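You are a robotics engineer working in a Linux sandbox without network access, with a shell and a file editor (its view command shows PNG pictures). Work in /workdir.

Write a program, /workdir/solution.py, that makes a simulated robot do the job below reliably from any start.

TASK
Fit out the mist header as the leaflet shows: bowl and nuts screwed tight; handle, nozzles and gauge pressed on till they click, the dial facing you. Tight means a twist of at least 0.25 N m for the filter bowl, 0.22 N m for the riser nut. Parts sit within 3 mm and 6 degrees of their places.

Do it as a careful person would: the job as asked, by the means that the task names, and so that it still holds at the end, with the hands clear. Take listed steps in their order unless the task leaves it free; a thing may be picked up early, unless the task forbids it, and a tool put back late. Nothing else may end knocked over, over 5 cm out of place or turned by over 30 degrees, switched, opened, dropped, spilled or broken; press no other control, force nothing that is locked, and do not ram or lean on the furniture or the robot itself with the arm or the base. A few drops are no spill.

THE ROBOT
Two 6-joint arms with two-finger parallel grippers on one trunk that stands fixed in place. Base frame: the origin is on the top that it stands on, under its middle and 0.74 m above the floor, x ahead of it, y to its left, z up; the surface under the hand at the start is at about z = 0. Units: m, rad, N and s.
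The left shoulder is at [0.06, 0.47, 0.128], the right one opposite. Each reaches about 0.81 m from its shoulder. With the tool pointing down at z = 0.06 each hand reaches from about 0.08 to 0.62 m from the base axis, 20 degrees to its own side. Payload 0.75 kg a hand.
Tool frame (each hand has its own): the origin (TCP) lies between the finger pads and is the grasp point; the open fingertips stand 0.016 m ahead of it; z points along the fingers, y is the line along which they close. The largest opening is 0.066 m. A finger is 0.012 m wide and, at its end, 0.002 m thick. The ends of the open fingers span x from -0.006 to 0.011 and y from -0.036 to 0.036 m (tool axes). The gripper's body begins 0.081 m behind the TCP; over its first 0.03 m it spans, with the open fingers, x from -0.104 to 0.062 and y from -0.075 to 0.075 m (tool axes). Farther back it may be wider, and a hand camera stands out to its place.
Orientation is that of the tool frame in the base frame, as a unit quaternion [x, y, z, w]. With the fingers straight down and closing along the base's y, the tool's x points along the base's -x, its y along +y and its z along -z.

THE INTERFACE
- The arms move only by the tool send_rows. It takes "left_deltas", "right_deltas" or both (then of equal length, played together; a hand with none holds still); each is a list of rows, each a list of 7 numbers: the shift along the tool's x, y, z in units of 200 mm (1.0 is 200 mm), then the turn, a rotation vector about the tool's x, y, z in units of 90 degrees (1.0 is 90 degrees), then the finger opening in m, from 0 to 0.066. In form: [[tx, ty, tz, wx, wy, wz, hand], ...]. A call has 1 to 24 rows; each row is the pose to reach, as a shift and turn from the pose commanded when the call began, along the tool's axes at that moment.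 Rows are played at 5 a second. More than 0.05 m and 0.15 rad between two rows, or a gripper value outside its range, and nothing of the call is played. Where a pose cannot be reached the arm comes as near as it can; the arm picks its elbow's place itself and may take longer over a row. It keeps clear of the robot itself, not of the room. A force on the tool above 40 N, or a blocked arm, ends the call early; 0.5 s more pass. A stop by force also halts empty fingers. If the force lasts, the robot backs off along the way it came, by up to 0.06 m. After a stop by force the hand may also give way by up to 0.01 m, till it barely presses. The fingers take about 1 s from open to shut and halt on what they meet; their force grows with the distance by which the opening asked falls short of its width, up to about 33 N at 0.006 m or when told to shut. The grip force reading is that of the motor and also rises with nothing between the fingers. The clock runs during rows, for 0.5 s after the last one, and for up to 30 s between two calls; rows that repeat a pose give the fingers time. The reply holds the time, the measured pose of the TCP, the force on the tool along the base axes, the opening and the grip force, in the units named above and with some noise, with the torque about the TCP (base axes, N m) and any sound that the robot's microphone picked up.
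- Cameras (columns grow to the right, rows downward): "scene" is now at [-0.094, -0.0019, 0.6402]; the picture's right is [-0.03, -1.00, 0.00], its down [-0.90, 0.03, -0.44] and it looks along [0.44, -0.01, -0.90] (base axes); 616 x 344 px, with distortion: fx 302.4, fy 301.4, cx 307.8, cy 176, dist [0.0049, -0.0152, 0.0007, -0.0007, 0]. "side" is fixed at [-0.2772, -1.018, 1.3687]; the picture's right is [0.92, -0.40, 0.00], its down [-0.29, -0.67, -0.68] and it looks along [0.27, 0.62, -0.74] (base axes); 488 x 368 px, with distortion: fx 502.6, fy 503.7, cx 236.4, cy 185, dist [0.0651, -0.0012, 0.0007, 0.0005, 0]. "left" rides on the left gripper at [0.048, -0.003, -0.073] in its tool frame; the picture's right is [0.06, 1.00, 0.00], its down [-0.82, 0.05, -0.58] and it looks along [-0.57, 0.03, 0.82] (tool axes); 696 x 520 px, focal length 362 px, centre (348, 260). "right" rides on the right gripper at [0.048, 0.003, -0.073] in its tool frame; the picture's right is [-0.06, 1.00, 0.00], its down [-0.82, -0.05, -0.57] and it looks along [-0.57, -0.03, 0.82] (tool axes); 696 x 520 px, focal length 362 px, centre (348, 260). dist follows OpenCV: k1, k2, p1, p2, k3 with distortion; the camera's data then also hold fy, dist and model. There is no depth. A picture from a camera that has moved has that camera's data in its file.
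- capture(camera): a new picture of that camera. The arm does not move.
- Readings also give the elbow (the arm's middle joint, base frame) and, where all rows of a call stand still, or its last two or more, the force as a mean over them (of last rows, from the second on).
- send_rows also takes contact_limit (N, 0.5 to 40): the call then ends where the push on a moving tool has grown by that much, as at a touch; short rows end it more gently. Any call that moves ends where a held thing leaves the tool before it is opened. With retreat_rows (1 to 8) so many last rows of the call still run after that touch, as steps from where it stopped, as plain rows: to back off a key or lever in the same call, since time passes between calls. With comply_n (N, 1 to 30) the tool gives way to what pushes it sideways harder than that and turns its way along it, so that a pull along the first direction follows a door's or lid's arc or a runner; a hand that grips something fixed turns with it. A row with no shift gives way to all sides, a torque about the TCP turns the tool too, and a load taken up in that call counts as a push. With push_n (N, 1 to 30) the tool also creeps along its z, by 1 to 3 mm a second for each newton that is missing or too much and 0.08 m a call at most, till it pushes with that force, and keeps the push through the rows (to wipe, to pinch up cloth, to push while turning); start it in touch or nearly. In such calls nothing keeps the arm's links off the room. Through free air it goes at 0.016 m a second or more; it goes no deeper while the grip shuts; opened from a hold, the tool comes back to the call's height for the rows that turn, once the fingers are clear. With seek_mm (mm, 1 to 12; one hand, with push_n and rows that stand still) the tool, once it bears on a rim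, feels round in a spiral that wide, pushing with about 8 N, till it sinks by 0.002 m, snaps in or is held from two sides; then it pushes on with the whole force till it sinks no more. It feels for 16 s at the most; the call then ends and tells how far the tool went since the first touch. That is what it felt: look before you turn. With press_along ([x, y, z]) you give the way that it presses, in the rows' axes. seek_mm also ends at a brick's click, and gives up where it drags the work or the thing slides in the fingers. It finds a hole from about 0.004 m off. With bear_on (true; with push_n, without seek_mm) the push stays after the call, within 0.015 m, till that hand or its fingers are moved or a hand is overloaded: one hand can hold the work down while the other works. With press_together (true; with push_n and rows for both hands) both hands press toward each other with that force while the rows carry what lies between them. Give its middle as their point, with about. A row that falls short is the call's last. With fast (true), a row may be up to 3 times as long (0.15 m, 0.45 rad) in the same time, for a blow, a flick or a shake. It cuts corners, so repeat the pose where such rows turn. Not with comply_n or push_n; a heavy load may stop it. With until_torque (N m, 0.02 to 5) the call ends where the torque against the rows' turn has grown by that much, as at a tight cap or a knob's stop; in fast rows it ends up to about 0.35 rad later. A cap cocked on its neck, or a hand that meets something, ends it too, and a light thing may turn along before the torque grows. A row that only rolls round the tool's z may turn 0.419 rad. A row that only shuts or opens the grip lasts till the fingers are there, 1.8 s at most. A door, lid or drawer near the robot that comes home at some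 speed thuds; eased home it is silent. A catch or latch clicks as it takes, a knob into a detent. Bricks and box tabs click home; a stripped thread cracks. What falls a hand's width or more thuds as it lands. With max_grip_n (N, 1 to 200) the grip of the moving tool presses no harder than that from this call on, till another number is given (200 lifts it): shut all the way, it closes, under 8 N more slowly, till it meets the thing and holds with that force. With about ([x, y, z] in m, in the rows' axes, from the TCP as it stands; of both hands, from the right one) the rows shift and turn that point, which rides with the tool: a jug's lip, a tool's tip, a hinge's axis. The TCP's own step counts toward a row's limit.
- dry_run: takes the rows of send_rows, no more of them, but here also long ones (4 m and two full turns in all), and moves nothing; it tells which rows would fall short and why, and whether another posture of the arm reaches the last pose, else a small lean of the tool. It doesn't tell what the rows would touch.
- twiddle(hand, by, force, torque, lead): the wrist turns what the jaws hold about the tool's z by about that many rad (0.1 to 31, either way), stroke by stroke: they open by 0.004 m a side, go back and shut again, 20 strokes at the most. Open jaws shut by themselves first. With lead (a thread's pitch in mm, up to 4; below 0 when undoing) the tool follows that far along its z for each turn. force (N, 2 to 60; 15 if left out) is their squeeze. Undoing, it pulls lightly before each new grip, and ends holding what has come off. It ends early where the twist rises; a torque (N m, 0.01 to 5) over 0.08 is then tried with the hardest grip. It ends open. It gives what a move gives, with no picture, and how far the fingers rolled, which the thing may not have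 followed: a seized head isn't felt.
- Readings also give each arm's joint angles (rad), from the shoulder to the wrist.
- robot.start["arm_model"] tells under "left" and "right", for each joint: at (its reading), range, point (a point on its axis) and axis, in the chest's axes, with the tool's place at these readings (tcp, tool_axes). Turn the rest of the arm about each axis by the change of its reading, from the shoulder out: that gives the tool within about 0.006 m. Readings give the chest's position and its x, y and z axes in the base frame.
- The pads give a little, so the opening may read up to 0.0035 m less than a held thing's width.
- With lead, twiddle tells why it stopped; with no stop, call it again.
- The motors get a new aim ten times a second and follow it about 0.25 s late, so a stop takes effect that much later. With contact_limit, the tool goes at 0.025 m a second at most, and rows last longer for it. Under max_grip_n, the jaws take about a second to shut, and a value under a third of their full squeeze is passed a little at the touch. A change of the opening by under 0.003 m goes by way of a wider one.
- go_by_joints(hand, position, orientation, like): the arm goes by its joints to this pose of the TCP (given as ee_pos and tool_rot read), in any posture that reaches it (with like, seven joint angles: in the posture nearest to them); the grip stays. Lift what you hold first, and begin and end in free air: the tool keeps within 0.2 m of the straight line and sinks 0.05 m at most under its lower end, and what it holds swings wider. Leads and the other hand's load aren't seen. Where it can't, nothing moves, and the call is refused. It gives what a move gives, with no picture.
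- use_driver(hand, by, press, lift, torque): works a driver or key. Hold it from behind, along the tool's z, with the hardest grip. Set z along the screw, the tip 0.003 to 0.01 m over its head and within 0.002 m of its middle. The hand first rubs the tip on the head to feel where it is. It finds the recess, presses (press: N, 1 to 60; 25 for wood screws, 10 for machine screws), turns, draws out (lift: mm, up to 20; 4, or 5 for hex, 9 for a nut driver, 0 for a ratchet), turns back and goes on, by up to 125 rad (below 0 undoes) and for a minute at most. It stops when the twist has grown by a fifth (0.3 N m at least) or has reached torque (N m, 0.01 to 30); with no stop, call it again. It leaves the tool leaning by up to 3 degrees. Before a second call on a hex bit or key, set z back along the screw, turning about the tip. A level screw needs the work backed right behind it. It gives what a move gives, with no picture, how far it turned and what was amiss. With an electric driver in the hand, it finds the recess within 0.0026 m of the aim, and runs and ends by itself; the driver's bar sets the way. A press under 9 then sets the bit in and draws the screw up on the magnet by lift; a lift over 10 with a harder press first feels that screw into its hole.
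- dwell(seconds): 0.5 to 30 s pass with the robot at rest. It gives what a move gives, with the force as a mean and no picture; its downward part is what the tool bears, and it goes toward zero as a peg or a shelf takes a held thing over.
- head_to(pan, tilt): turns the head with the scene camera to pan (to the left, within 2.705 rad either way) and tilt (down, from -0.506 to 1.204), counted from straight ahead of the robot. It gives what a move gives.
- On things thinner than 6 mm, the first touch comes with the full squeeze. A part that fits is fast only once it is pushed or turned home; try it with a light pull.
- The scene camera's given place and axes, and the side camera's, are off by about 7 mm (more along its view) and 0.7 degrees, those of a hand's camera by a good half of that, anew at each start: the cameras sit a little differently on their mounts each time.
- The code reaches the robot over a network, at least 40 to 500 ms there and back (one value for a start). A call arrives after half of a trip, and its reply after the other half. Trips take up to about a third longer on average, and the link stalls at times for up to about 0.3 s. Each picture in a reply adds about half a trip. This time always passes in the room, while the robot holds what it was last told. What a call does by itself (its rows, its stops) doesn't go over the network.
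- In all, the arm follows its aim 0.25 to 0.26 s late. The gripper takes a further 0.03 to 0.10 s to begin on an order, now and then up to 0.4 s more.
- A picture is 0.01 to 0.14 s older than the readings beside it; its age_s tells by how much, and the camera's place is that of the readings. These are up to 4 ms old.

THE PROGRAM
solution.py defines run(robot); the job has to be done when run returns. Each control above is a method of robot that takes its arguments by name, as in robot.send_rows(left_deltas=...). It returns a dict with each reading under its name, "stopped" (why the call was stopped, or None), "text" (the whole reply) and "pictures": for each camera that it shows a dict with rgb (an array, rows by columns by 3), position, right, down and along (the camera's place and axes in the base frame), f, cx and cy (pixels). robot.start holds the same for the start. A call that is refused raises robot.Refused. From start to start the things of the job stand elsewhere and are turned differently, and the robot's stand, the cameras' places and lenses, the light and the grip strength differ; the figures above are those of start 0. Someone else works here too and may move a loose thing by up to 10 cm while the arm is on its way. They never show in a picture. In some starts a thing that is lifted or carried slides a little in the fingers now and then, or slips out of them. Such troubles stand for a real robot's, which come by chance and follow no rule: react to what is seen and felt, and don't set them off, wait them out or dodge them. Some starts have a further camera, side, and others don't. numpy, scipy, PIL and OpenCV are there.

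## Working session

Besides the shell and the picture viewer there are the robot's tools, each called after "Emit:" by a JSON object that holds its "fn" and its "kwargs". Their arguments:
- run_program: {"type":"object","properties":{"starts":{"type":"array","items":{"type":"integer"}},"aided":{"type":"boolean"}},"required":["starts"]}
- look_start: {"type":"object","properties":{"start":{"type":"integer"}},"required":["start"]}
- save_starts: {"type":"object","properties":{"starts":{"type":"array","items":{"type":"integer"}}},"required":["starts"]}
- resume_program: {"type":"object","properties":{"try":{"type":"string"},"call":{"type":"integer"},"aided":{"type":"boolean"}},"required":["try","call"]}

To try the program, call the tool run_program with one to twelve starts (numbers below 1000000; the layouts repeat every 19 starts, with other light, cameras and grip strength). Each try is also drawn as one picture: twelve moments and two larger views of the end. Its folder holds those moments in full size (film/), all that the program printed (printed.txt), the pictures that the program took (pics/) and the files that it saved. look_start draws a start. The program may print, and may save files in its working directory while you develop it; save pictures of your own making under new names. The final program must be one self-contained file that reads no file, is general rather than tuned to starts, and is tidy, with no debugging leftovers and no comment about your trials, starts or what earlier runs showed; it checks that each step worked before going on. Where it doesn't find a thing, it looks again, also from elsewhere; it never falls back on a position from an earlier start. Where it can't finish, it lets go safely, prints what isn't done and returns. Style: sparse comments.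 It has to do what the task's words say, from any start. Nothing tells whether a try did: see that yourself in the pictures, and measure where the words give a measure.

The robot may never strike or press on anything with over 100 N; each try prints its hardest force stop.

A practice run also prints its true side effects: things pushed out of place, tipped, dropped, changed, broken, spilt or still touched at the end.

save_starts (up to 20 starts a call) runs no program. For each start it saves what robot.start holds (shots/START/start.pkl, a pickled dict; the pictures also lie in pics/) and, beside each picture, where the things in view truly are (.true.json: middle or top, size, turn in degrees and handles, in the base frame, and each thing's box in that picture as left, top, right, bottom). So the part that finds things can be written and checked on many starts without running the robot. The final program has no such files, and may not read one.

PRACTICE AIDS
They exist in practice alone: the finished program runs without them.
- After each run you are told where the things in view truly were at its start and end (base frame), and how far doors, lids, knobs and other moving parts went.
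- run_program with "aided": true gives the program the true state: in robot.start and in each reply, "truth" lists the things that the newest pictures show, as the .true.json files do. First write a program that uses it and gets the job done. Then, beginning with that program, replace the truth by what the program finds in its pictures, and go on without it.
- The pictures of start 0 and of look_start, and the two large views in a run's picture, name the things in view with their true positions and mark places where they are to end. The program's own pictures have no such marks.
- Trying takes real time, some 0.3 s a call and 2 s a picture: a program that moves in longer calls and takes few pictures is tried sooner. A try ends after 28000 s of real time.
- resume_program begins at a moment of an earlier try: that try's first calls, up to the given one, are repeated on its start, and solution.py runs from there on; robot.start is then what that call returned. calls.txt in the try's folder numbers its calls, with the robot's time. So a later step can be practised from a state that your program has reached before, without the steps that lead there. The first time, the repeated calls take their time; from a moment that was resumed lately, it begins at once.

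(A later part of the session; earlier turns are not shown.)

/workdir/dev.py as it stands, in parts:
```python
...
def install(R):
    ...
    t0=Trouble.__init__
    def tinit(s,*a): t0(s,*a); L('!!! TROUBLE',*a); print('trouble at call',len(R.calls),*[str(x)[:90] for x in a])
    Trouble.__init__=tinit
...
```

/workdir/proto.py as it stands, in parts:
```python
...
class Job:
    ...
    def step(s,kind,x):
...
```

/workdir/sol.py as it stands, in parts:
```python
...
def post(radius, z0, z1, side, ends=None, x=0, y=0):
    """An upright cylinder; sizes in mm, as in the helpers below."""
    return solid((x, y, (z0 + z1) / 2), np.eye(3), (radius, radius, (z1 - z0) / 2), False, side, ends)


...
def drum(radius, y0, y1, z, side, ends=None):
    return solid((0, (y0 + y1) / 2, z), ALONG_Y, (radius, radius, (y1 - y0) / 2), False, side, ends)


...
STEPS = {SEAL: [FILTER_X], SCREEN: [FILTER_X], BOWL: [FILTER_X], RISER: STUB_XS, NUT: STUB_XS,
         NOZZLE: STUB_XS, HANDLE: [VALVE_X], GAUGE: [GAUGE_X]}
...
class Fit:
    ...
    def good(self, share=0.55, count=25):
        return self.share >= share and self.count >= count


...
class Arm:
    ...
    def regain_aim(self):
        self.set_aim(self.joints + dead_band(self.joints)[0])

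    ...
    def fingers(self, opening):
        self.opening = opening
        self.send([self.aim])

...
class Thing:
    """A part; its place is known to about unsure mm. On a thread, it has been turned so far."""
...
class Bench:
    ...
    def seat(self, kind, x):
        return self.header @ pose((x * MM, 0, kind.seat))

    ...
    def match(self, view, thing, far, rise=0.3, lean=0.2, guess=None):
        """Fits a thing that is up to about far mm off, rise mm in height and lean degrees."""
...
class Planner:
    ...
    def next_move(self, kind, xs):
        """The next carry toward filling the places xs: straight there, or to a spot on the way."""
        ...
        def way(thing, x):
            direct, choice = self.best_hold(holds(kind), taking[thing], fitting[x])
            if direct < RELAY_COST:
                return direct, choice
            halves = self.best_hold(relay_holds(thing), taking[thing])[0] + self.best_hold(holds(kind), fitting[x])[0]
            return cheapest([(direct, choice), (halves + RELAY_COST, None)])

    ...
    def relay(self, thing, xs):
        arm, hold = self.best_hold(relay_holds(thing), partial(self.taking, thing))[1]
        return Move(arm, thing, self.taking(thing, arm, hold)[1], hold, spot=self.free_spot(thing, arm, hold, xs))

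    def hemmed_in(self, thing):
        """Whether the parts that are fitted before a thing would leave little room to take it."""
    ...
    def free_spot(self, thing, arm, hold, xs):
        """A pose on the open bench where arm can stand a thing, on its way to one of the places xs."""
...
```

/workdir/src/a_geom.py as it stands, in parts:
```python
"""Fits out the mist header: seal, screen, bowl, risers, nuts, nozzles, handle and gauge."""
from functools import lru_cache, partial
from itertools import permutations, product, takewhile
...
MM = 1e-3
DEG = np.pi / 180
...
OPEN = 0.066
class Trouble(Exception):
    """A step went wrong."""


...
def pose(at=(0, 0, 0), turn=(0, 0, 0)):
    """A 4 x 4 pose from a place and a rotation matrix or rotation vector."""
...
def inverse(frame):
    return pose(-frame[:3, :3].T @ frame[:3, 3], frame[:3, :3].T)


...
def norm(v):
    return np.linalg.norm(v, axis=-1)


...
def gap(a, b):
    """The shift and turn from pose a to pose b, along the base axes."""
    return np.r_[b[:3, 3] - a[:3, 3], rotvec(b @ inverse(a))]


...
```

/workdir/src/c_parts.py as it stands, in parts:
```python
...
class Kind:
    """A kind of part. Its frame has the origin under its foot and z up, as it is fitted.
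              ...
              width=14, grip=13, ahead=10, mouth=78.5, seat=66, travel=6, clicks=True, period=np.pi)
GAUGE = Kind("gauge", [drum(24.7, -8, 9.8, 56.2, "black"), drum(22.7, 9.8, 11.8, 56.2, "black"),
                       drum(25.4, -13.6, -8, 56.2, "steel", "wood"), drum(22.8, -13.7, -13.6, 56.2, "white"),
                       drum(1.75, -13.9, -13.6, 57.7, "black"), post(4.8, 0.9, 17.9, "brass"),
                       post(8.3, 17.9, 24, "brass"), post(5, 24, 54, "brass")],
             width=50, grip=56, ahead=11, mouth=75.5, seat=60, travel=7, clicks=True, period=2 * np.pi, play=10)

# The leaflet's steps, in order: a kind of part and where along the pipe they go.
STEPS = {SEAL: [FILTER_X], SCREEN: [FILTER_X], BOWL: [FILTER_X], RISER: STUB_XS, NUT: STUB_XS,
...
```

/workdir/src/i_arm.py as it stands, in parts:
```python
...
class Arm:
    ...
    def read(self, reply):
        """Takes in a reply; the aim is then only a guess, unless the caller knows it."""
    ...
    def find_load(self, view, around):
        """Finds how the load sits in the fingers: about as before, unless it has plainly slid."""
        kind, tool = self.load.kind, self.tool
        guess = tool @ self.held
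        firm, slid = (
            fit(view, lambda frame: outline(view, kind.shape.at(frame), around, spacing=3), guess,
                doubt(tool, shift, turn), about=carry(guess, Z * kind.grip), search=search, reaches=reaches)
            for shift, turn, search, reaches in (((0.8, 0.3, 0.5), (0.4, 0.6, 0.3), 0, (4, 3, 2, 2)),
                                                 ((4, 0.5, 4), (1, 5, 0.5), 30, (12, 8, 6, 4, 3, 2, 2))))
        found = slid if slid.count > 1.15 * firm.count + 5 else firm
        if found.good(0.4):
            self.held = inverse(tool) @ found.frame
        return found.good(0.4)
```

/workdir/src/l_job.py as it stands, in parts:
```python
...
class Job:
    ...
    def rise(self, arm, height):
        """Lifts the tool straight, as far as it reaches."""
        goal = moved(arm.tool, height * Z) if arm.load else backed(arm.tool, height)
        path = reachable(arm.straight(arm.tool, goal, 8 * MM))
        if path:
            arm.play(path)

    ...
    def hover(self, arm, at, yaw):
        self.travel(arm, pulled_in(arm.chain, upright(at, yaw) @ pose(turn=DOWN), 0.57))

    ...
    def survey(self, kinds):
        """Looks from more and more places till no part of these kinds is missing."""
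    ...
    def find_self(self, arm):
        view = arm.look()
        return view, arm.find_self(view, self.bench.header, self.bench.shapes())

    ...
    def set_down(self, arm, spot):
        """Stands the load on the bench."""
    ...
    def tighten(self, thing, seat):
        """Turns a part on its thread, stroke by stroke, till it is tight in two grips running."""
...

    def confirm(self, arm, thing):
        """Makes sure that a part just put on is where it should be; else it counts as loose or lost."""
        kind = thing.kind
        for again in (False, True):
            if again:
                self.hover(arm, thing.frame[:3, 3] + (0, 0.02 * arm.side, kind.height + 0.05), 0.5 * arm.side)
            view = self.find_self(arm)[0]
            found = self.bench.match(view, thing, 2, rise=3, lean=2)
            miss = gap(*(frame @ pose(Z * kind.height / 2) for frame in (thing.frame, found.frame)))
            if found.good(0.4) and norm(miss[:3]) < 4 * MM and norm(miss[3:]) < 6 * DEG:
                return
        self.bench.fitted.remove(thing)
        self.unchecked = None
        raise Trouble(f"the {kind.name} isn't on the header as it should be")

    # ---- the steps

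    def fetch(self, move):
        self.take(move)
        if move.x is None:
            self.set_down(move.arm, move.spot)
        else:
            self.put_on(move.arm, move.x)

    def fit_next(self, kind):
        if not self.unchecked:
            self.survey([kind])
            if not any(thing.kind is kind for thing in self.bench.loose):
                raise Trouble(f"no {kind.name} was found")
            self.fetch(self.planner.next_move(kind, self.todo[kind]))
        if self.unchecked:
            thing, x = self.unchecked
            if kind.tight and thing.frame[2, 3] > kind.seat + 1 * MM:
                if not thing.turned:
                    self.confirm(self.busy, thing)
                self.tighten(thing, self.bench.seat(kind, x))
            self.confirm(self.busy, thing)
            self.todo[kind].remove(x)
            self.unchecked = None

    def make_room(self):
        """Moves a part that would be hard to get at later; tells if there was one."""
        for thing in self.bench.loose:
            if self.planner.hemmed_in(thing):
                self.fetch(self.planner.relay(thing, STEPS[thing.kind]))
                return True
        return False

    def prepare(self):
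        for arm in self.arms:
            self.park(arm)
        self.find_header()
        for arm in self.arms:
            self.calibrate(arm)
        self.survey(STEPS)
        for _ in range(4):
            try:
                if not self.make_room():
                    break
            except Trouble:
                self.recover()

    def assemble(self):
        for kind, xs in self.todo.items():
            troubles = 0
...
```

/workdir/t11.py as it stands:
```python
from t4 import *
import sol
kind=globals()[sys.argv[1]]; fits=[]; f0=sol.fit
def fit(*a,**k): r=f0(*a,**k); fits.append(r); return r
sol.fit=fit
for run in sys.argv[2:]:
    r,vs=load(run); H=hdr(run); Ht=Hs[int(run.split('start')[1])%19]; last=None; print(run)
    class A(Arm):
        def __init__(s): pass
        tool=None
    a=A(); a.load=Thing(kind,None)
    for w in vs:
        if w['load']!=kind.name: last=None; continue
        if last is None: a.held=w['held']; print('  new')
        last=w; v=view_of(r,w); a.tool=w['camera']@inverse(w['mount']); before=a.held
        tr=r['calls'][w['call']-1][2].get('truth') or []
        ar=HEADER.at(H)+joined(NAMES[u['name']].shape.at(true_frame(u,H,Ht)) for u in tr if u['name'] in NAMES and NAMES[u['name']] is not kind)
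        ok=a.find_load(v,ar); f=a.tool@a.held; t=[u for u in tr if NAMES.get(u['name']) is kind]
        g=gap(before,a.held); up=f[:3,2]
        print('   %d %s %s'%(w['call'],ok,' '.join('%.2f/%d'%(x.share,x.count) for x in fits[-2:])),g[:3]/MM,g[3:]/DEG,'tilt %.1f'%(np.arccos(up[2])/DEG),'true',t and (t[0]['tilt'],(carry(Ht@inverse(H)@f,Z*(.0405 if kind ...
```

View /workdir/view/a.png

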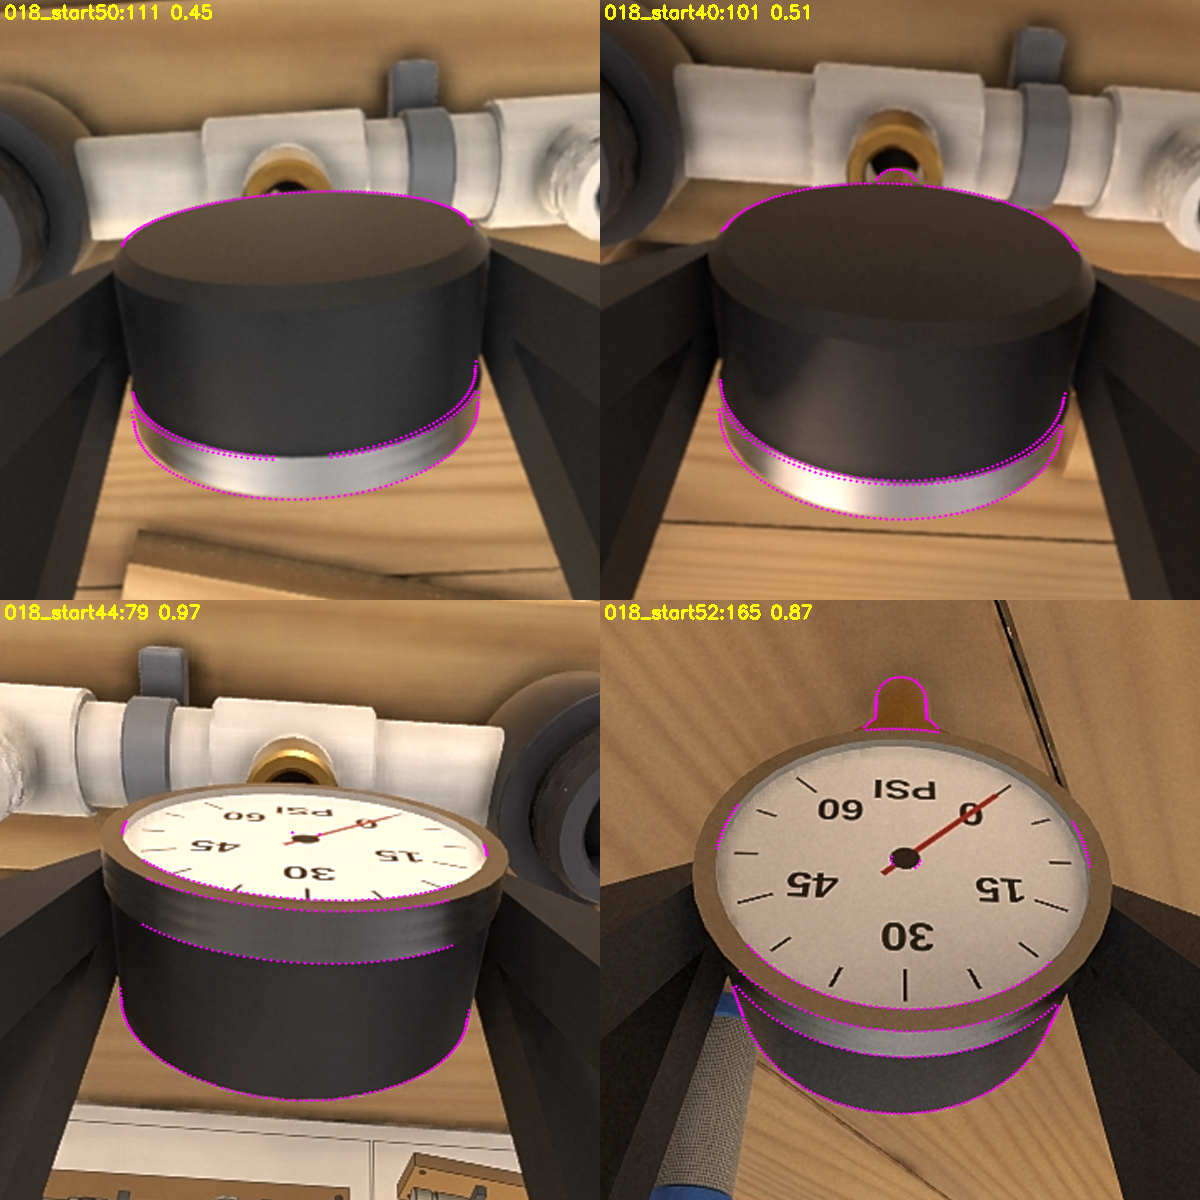

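```bash
cd /workdir && python3 - <<'E'
p='src/c_parts.py'; s=open(p).read()
a=s.index('GAUGE = Kind("gauge"'); b=s.index('# The leaflet\'s steps')
s=s[:a]+'''GAUGE = Kind("gauge", [drum(24.7, -8, 9.8, 56.2, "black"), drum(22.7, 9.8, 11.8, 56.2, "black"),
                       drum(25.4, -13.5, -8, 56.2, "steel"), drum(25.3, -13.6, -13.5, 56.2, "wood"),
                       drum(22.8, -13.7, -13.6, 56.2, "white"), drum(1.75, -13.9, -13.6, 57.7, "black"),
                       post(4.8, 0.9, 17.9, "brass"), post(8.3, 17.9, 24, "brass"), post(5, 24, 54, "brass")],
             width=50, grip=56, ahead=11, mouth=75.5, seat=60, travel=7, clicks=True, period=2 * np.pi, play=10)

'''+s[b:]
open(p,'w').write(s)
p='src/i_arm.py'; s=open(p).read()
s=s.replace('''        guess = tool @ self.held
''','''        guess, roll = tool @ self.held, 5 if kind is GAUGE else 1
''')
s=s.replace("((0.8, 0.3, 0.5), (0.4, 0.6, 0.3), 0,","((0.8, 0.3, 0.5), (0.4 * roll, 0.6, 0.3), 0,").replace("((4, 0.5, 4), (1, 5, 0.5), 30,","((4, 0.5, 4), (roll, 5, 0.5), 30,")
open(p,'w').write(s)
E
python3 build.py; python3 t11.py GAUGE 018_start50 018_start40 | cut -c1-150 | sed -n '5,9p;17,22p'; python3 t11.py HANDLE 018_start50 018_start52 018_start43 018_start47 018_start53| cut -c1-150; for r in 017_start2 017_start3 016_start10; do grep -A4 "MOVE riser" runs/$r/log.txt | grep -E "load|check" | cut -c1-190; done
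```

```text
   88 True 0.83/238 0.84/241 [-0.02  0.17 -0.09] [-0.18 -0.1   0.03] tilt 3.5 true (2, array([ 0.37, -0.89, -0.88]))
  new
   106 True 0.58/179 0.58/176 [0.17 0.99 0.91] [-1.   -0.18  0.18] tilt 1.0 true (0, array([0.34, 0.75, 0.56]))
   111 True 0.60/178 0.64/195 [-0.58 -0.5   1.07] [ 0.49 -0.68 -0.08] tilt 1.9 true (5, array([ 0.09, -1.24,  2.22]))
   113 True 0.58/175 0.64/194 [0.16 0.03 0.53] [-0.03  0.45  0.  ] tilt 1.7 true (5, array([ 0.22, -1.56,  0.21]))
018_start40
  new
   97 True 0.56/182 0.54/174 [0.67 1.53 0.33] [-1.62  0.15  0.11] tilt 1.7 true (0, array([-0.63,  1.16, -0.92]))
   101 True 0.61/191 0.64/203 [ 0.14 -2.21  0.4 ] [ 2.14  0.36 -0.16] tilt 0.6 true (1, array([ 0.91, -0.19,  0.48]))
   103 True 0.65/207 0.65/208 [0.05 0.12 0.23] [-0.22  0.16 -0.18] tilt 0.7 true (1, array([0.68, 0.04, 0.03]))
018_start50
  new
   47 True 0.56/120 0.91/202 [ 2.54 -0.12 -0.09] [-0.08  0.56 -0.21] tilt 0.6 true (0, array([0.57, 1.07, 0.18]))
   50 True 0.90/175 0.88/173 [-0.03  0.07 -0.36] [-0.26 -0.3  -0.12] tilt 3.6 true (4, array([-0.2 ,  0.18, -0.03]))
   52 True 0.89/173 0.89/174 [-0.01  0.05 -0.01] [-0.11 -0.13 -0.05] tilt 3.7 true (3, array([-0.37,  0.92, -0.24]))
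018_start52
  new
   46 True 0.87/103 0.88/100 [ 0.06  0.12 -0.96] [-0.25  0.29  0.37] tilt 0.1 true (0, array([2.02, 0.4 , 0.27]))
   49 True 0.89/102 0.89/101 [ 0.23 -0.08 -0.25] [-0.03  0.11  0.01] tilt 0.1 true (0, array([1.47, 0.73, 0.42]))
  new
   66 True 0.91/194 0.91/195 [ 0.29 -0.   -0.77] [-0.03  0.35  0.05] tilt 0.6 true (0, array([1.02, 1.47, 0.56]))
   69 True 0.83/161 0.80/156 [ 0.15 -0.05 -0.42] [-0.09  0.31  0.19] tilt 3.2 true (4, array([-0.4 ,  0.12,  0.69]))
   71 True 0.84/162 0.82/160 [ 0.05 -0.01 -0.11] [-0.02  0.25  0.04] tilt 3.2 true (4, array([-0.41,  0.52,  0.51]))
018_start43
  new
   46 True 0.91/198 0.92/187 [-0.16 -0.06 -0.67] [-0.12  0.11  0.13] tilt 0.4 true (0, array([-1.1 , -0.1 , -1.13]))
   49 True 0.83/148 0.83/146 [ 0.09  0.02 -0.34] [-0.23  0.12  0.07] tilt 2.7 true (3, array([-0.16,  0.64,  0.34]))
   51 True 0.87/169 0.87/167 [ 0.03  0.02 -0.1 ] [-0.01  0.38 -0.05] tilt 2.5 true (3, array([-0.03,  0.66,  0.3 ]))
018_start47
  new
   62 True 0.88/187 0.94/200 [ 2.34 -0.02 -0.48] [-0.29  0.18 -0.63] tilt 0.4 true (0, array([ 0.39,  1.47, -0.67]))
   66 True 0.93/180 0.92/178 [ 0.36  0.09 -0.61] [-0.26  0.22 -0.  ] tilt 0.7 true (0, array([0.31, 0.54, 0.34]))
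   68 True 0.91/175 0.91/174 [ 0.03  0.04 -0.07] [-0.11  0.21 -0.03] tilt 0.6 true (0, array([-0.2 ,  0.5 ,  0.18]))
018_start53
  new
   48 True 0.50/104 0.90/188 [ 2.7  -0.02  0.23] [ 0.01  0.99 -0.07] tilt 1.0 true (0, array([ 0.36, -0.82, -1.82]))
   51 True 0.87/168 0.87/169 [ 0.11 -0.06 -0.4 ] [-0.01 -0.2   0.17] tilt 0.5 true (1, array([-0.17,  0.43,  0.59]))
   53 True 0.90/174 0.90/174 [ 0.   -0.03  0.  ] [-0.02 -0.11  0.07] tilt 0.4 true (1, array([0.08, 0.28, 0.07]))
[163 342] check riser True kept 0.99/186 [-0.4 -0.9  6.5  0.   0.  -0. ] [ 278.7 -144.2    6.6]
[168 348] load True 0.91/135 0.89/132 [-0.2 -0.4 -1.   0.3  0.4 -0. ] gap 10.4 TRUE [ 282. -149.] z39 tilt1 yaw-90.0 is [ 277.4 -144.7   38. ]
[170 354] load True 0.92/132 0.92/133 [ 0.2  0.1 -0.4 -0.1 -0.1  0. ] gap 10.4 TRUE [ 389. -191.] z92 tilt1 yaw-151.0 is [ 384.2 -186.7   92.7]
[182 371] check riser True kept 1.00/180 [ 0.  -0.1  0.4  0.   0.   0. ] [ 276.6 -189.7    8.6]
[187 378] load True 0.87/124 0.87/124 [-0.6 -0.4 -0.2  0.3  0.  -0. ] gap 10.4 TRUE [ 282. -193.] z38 tilt1 yaw-90.0 is [ 277.  -188.9   39. ]
[189 381] load True 1.00/120 1.00/119 [ 0.   0.   0.  -0.1 -0.   0. ] gap 10.4 TRUE [ 387. -122.] z95 tilt0 yaw-120.0 is [ 382.7 -117.2   96.1]
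[200 398] check gauge False kept 0.99/178 [0. 0. 0. 0. 0. 0.] [175.8 -80.4   0.1]
[200 398] check nozzle False kept 0.73/121 [0. 0. 0. 0. 0. 0.] [ 457.1 -242.8   -0. ]
[202 400] check riser True kept 0.76/159 [ 0.1 -0.5  3.   0.   0.   0. ] [ 276.6 -234.     3.3]
[207 407] load True 0.50/93 0.90/174 [ 0.   0.2 -5.  -0.2  0.2  0. ] gap 10.8 TRUE [ 281. -239.] z38 tilt0 yaw-90.0 is [ 275.2 -234.9   37.8]
[160 332] check riser True kept 0.88/163 [ 0.  -0.1  2.8  0.   0.   0. ] [333.   11.4   3. ]
[166 340] load True 0.60/107 0.89/166 [ 0.7 -0.8 -5.1  0.7  0.5 -0. ] gap 10.6 TRUE [336.  11.] z39 tilt1 yaw-91.0 is [332.7  12.6  37.9]
[169 347] load True 0.89/136 0.88/135 [ 0.   0.2  0.1 -0.1  0.1  0. ] gap 10.3 TRUE [439.  98.] z92 tilt0 yaw0.0 is [434.6 100.2  92. ]
[184 376] check riser True kept 1.00/204 [ 0.1 -0.1  0.5  0.   0.  -0. ] [334.3 -79.4   8.6]
[189 382] load True 0.90/192 0.90/193 [ 0.3  0.5 -0.1 -0.4  0.1  0.1] gap 10.3 TRUE [337. -79.] z38 tilt0 yaw-91.0 is [335.7 -80.   38.2]
[191 385] load True 0.95/164 0.94/165 [ 0.1 -0.1  0.1  0.1  0.2 -0. ] gap 10.3 TRUE [440. -40.] z96 tilt0 yaw-120.0 is [438.7 -38.1  96.3]
[208 417] check nozzle False kept 0.95/86 [0. 0. 0. 0. 0. 0.] [ 336.2 -147.7   -0. ]
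[210 419] check riser True kept 0.99/211 [ 0.3  0.1 -0.1  0.   0.  -0. ] [333.3 -32.4   7.6]
[215 425] load True 0.91/210 0.91/210 [-0.1 -0.1 -0.   0.1  0.4 -0. ] gap 10.6 TRUE [337. -34.] z39 tilt0 yaw-90.0 is [334.1 -31.9  38.5]
[177 341] check riser True kept 1.00/170 [-0.1  0.1  0.3  0.   0.   0. ] [154.9 -86.    8.3]
[182 347] load True 0.83/101 0.85/103 [-0.7  0.1 -0.2 -0.2  0.1 -0. ] gap 10.4 TRUE [159. -91.] z38 tilt0 yaw-105.0 is [155.2 -84.7  37.5]
[186 356] load True 0.89/112 0.91/115 [ 0.1 -0.1  0.   0.1  0.2 -0. ] gap 10.4 TRUE [ 389. -140.] z90 tilt1 yaw-166.0 is [ 385.3 -135.1   90.3]
[198 374] check riser True kept 0.99/168 [-0.2 -0.1  0.3  0.   0.   0. ] [166.9 -42.4   8.4]
[203 380] load True 0.87/103 0.87/103 [-0.4 -0.4 -0.1  0.3  0.1  0. ] gap 10.4 TRUE [170. -47.] z38 tilt1 yaw-105.0 is [167.2 -40.4  38.7]
[206 388] load True 0.96/118 0.96/117 [ 0.1  0.1 -0.1 -0.   0.2  0. ] gap 10.4 TRUE [388. -69.] z89 tilt0 yaw179.0 is [384.8 -63.8  88.6]
[219 415] check nozzle False kept 0.98/40 [0. 0. 0. 0. 0. 0.] [ 284.8 -101.5   -0. ]
[221 417] check riser True kept 1.00/218 [-0.1 -0.7 -0.2  0.   0.  -0. ] [179.4  -0.1   7.6]
[226 424] load True 0.88/199 0.88/199 [ 0.4  0.2 -0.4 -0.1  0.8  0. ] gap 10.4 TRUE [181.  -6.] z41 tilt0 yaw-105.0 is [178.4  -0.1  40.3]
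```

```bash
cd /workdir && python3 - <<'E'
p='src/l_job.py'; s=open(p).read()
a=s.index('    def confirm(self'); b=s.index('    # ---- the steps')
s=s[:a]+'''    def confirm(self, arm, thing):
        """Makes sure that a part just put on is where it should be; else it counts as loose or lost."""
        kind, seen = thing.kind, None
        for yaw in (None, 0.5, -0.5, 1.2):
            if yaw is not None:
                self.hover(arm, thing.frame[:3, 3] + Z * (kind.height + 0.04), yaw * arm.side)
            view, placed = self.find_self(arm)
            found = self.bench.match(view, thing, 2, rise=3, lean=2)
            miss = gap(*(frame @ pose(Z * kind.height / 2) for frame in (thing.frame, found.frame)))
            if found.good(0.4) and norm(miss[:3]) < 4 * MM and norm(miss[3:]) < 6 * DEG:
                return
            if placed and found.good(0.6):
                seen = found.frame
        self.bench.fitted.remove(thing)
        self.unchecked = None
        if seen is not None:
            self.bench.loose.append(Thing(kind, seen))
        raise Trouble(f"the {kind.name} isn't on the header as it should be")

'''+s[b:]
a=s.index('    def fit_next(self')
s=s[:a]+'''    def fit_next(self, kind):
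        """Takes the next part of a kind one carry further, and finishes it once it is on."""
        if not self.unchecked:
            self.survey([kind])
            if not any(thing.kind is kind for thing in self.bench.loose):
                raise Trouble(f"no {kind.name} was found", weight=3)
            self.fetch(self.planner.next_move(kind, self.todo[kind]))
        if self.unchecked:
            thing, x = self.unchecked
            if kind.tight and thing.frame[2, 3] > kind.seat + 1 * MM:
                if not thing.turned:
                    self.confirm(self.busy, thing)
                self.tighten(thing, self.bench.seat(kind, x))
            self.confirm(self.busy, thing)
            self.todo[kind].remove(x)
            self.unchecked = None

    def fit_one(self, kind):
        count = len(self.todo[kind])
        for _ in range(4):
            self.fit_next(kind)
            if len(self.todo[kind]) < count:
                return
        raise Trouble(f"the {kind.name} can't be brought to its place", weight=3)

    def make_room(self):
        """Moves the parts that would be hard to get at later."""
        for thing in list(self.bench.loose):
            if thing in self.bench.loose and self.planner.hemmed_in(thing):
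                self.fetch(self.planner.relay(thing, STEPS[thing.kind]))

    def persist(self, step, *arguments, patience=6):
        """Does a step, and begins it anew after trouble as long as patience lasts."""
        while True:
            try:
                return step(*arguments)
            except Trouble as trouble:
                patience -= trouble.weight
                self.recover()
                if patience <= 0:
                    raise

    def prepare(self):
        for arm in self.arms:
            self.persist(self.park, arm)
        self.persist(self.find_header, patience=2)
        for arm in self.arms:
            self.persist(self.calibrate, arm, patience=3)
        self.persist(self.survey, STEPS)
        with suppress(Trouble):
            self.persist(self.make_room, patience=3)

    def assemble(self):
        for kind, xs in self.todo.items():
            while xs:
                self.persist(self.fit_one, kind, patience=8)

    def recover(self):
        """Frees the working hand after trouble, and takes it up out of the way."""
        arm = self.busy
        for _ in range(3 if arm and self.planner else 0):
            with suppress(Trouble):
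                self.planner.shunned.append((arm, arm.tool))
                arm.regain_aim()
                if arm.load:
                    self.rise(arm, 30 * MM)
                    thing = arm.load
                    spot = self.planner.free_spot(thing, arm, inverse(arm.held), STEPS[thing.kind])
                    return self.set_down(arm, spot)
                arm.fingers(min(max(arm.opening, arm.gap + 12 * MM), OPEN))
                return self.rise(arm, 80 * MM)


def run(robot):
    job = Job(robot)
    try:
        job.prepare()
        job.assemble()
    except (Trouble, robot.Refused) as trouble:
        left = ", ".join(f"{len(xs)} {kind.name}" for kind, xs in job.todo.items() if xs)
        print(f"Stopped: {trouble}. Not fitted: {left}.")
    else:
        print("All parts are fitted.")
    if job.busy:
        with suppress(Trouble, robot.Refused):
            job.persist(job.park, job.busy, patience=3)
'''
open(p,'w').write(s)
p='src/a_geom.py'; s=open(p).read()
s=s.replace('''    """A step went wrong."""
''','''    """A step went wrong; the more weight, the less sense in trying again."""

    def __init__(self, what, weight=1):
        super().__init__(what)
        self.weight = weight
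''').replace("from functools","from contextlib import suppress\nfrom functools")
open(p,'w').write(s)
p='dev.py'; s=open(p).read()
s=s.replace("def tinit(s,*a): t0(s,*a);","def tinit(s,*a,**k): t0(s,*a,**k);")
open(p,'w').write(s)
E
python3 build.py; cat rec.py; cat build.py; : > mode; free -m; df -h /workdir | tail -1; du -sh runs
```

```text
"""dev: recorder around the robot"""
import pickle,os,re,time,numpy as np
np.set_printoptions(linewidth=220,suppress=True,precision=1)
class Recorder:
    def __init__(s,robot):
        s.r=robot; s.start=robot.start; s.Refused=robot.Refused; s.calls=[]; s.truth=robot.start.get('truth'); s.f=open('log.txt','w'); s.t=0; s.wall={}; s.pics=open('pics.bin','wb')
        m=re.search(r'start(\d+)',os.getcwd()); s.n=int(m.group(1)) if m else -1
    def log(s,*a): print(f'[{len(s.calls)} {s.t:.0f}]',*a,file=s.f,flush=True)
    def __getattr__(s,name):
        def call(**k):
            t0=time.time()
            try: r=getattr(s.r,name)(**k)
            except s.Refused as e:
                s.calls.append((name,k,e.args)); s.log('REFUSED',name,e); raise
            s.wall[name]=s.wall.get(name,0)+time.time()-t0; s.calls.append((name,k,s.light(r))); s.t=r.get('time',s.t)
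            if r.get('truth') is not None and name=='capture': s.truth=r['truth']
            extra=[l for l in r['text'].split('\n') if not re.match(r'(time|(left|right)_(ee_pos|tool_rot|force|ft_torque|finger_gap|finger_force|joint angles|elbow)|chest position|chest axes|head pan, tilt|(left|right)_mean force|(left|right) joints allow[^:]*|stops so far):',l)] if name!='capture' else []
            if extra or r.get('stopped'): s.log('  <',name,{a:b for a,b in k.items() if 'deltas' not in a and a not in('position','orientation','like')},r.get('stopped'),extra)
            return r
        return call
    def light(s,r):
        r=dict(r); r['pictures']={c:dict(p) for c,p in (r.get('pictures') or {}).items()}
        for p in r['pictures'].values():
            a=np.ascontiguousarray(p['rgb']); p['rgb']=(s.pics.tell(),a.shape); s.pics.write(a.tobytes())
        return r
    def save(s):
        s.f.flush(); s.pics.close(); pickle.dump({'calls':s.calls,'start':s.start},open('rec.pkl','wb'))
import glob,sys
src=''.join(open(f).read() for f in sorted(glob.glob('/workdir/src/*.py')))
open('/workdir/sol.py','w').write(src.rstrip()+'\n')
if len(sys.argv)>1: open('/workdir/solution.py','w').write(src.rstrip()+'\n')
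               total        used        free      shared  buff/cache   available
Mem:            3984         345        3291          13         571        3639
Swap:              0           0           0
/dev/vda        252G  4.3G   77G   6% /
2.4G	runs
```

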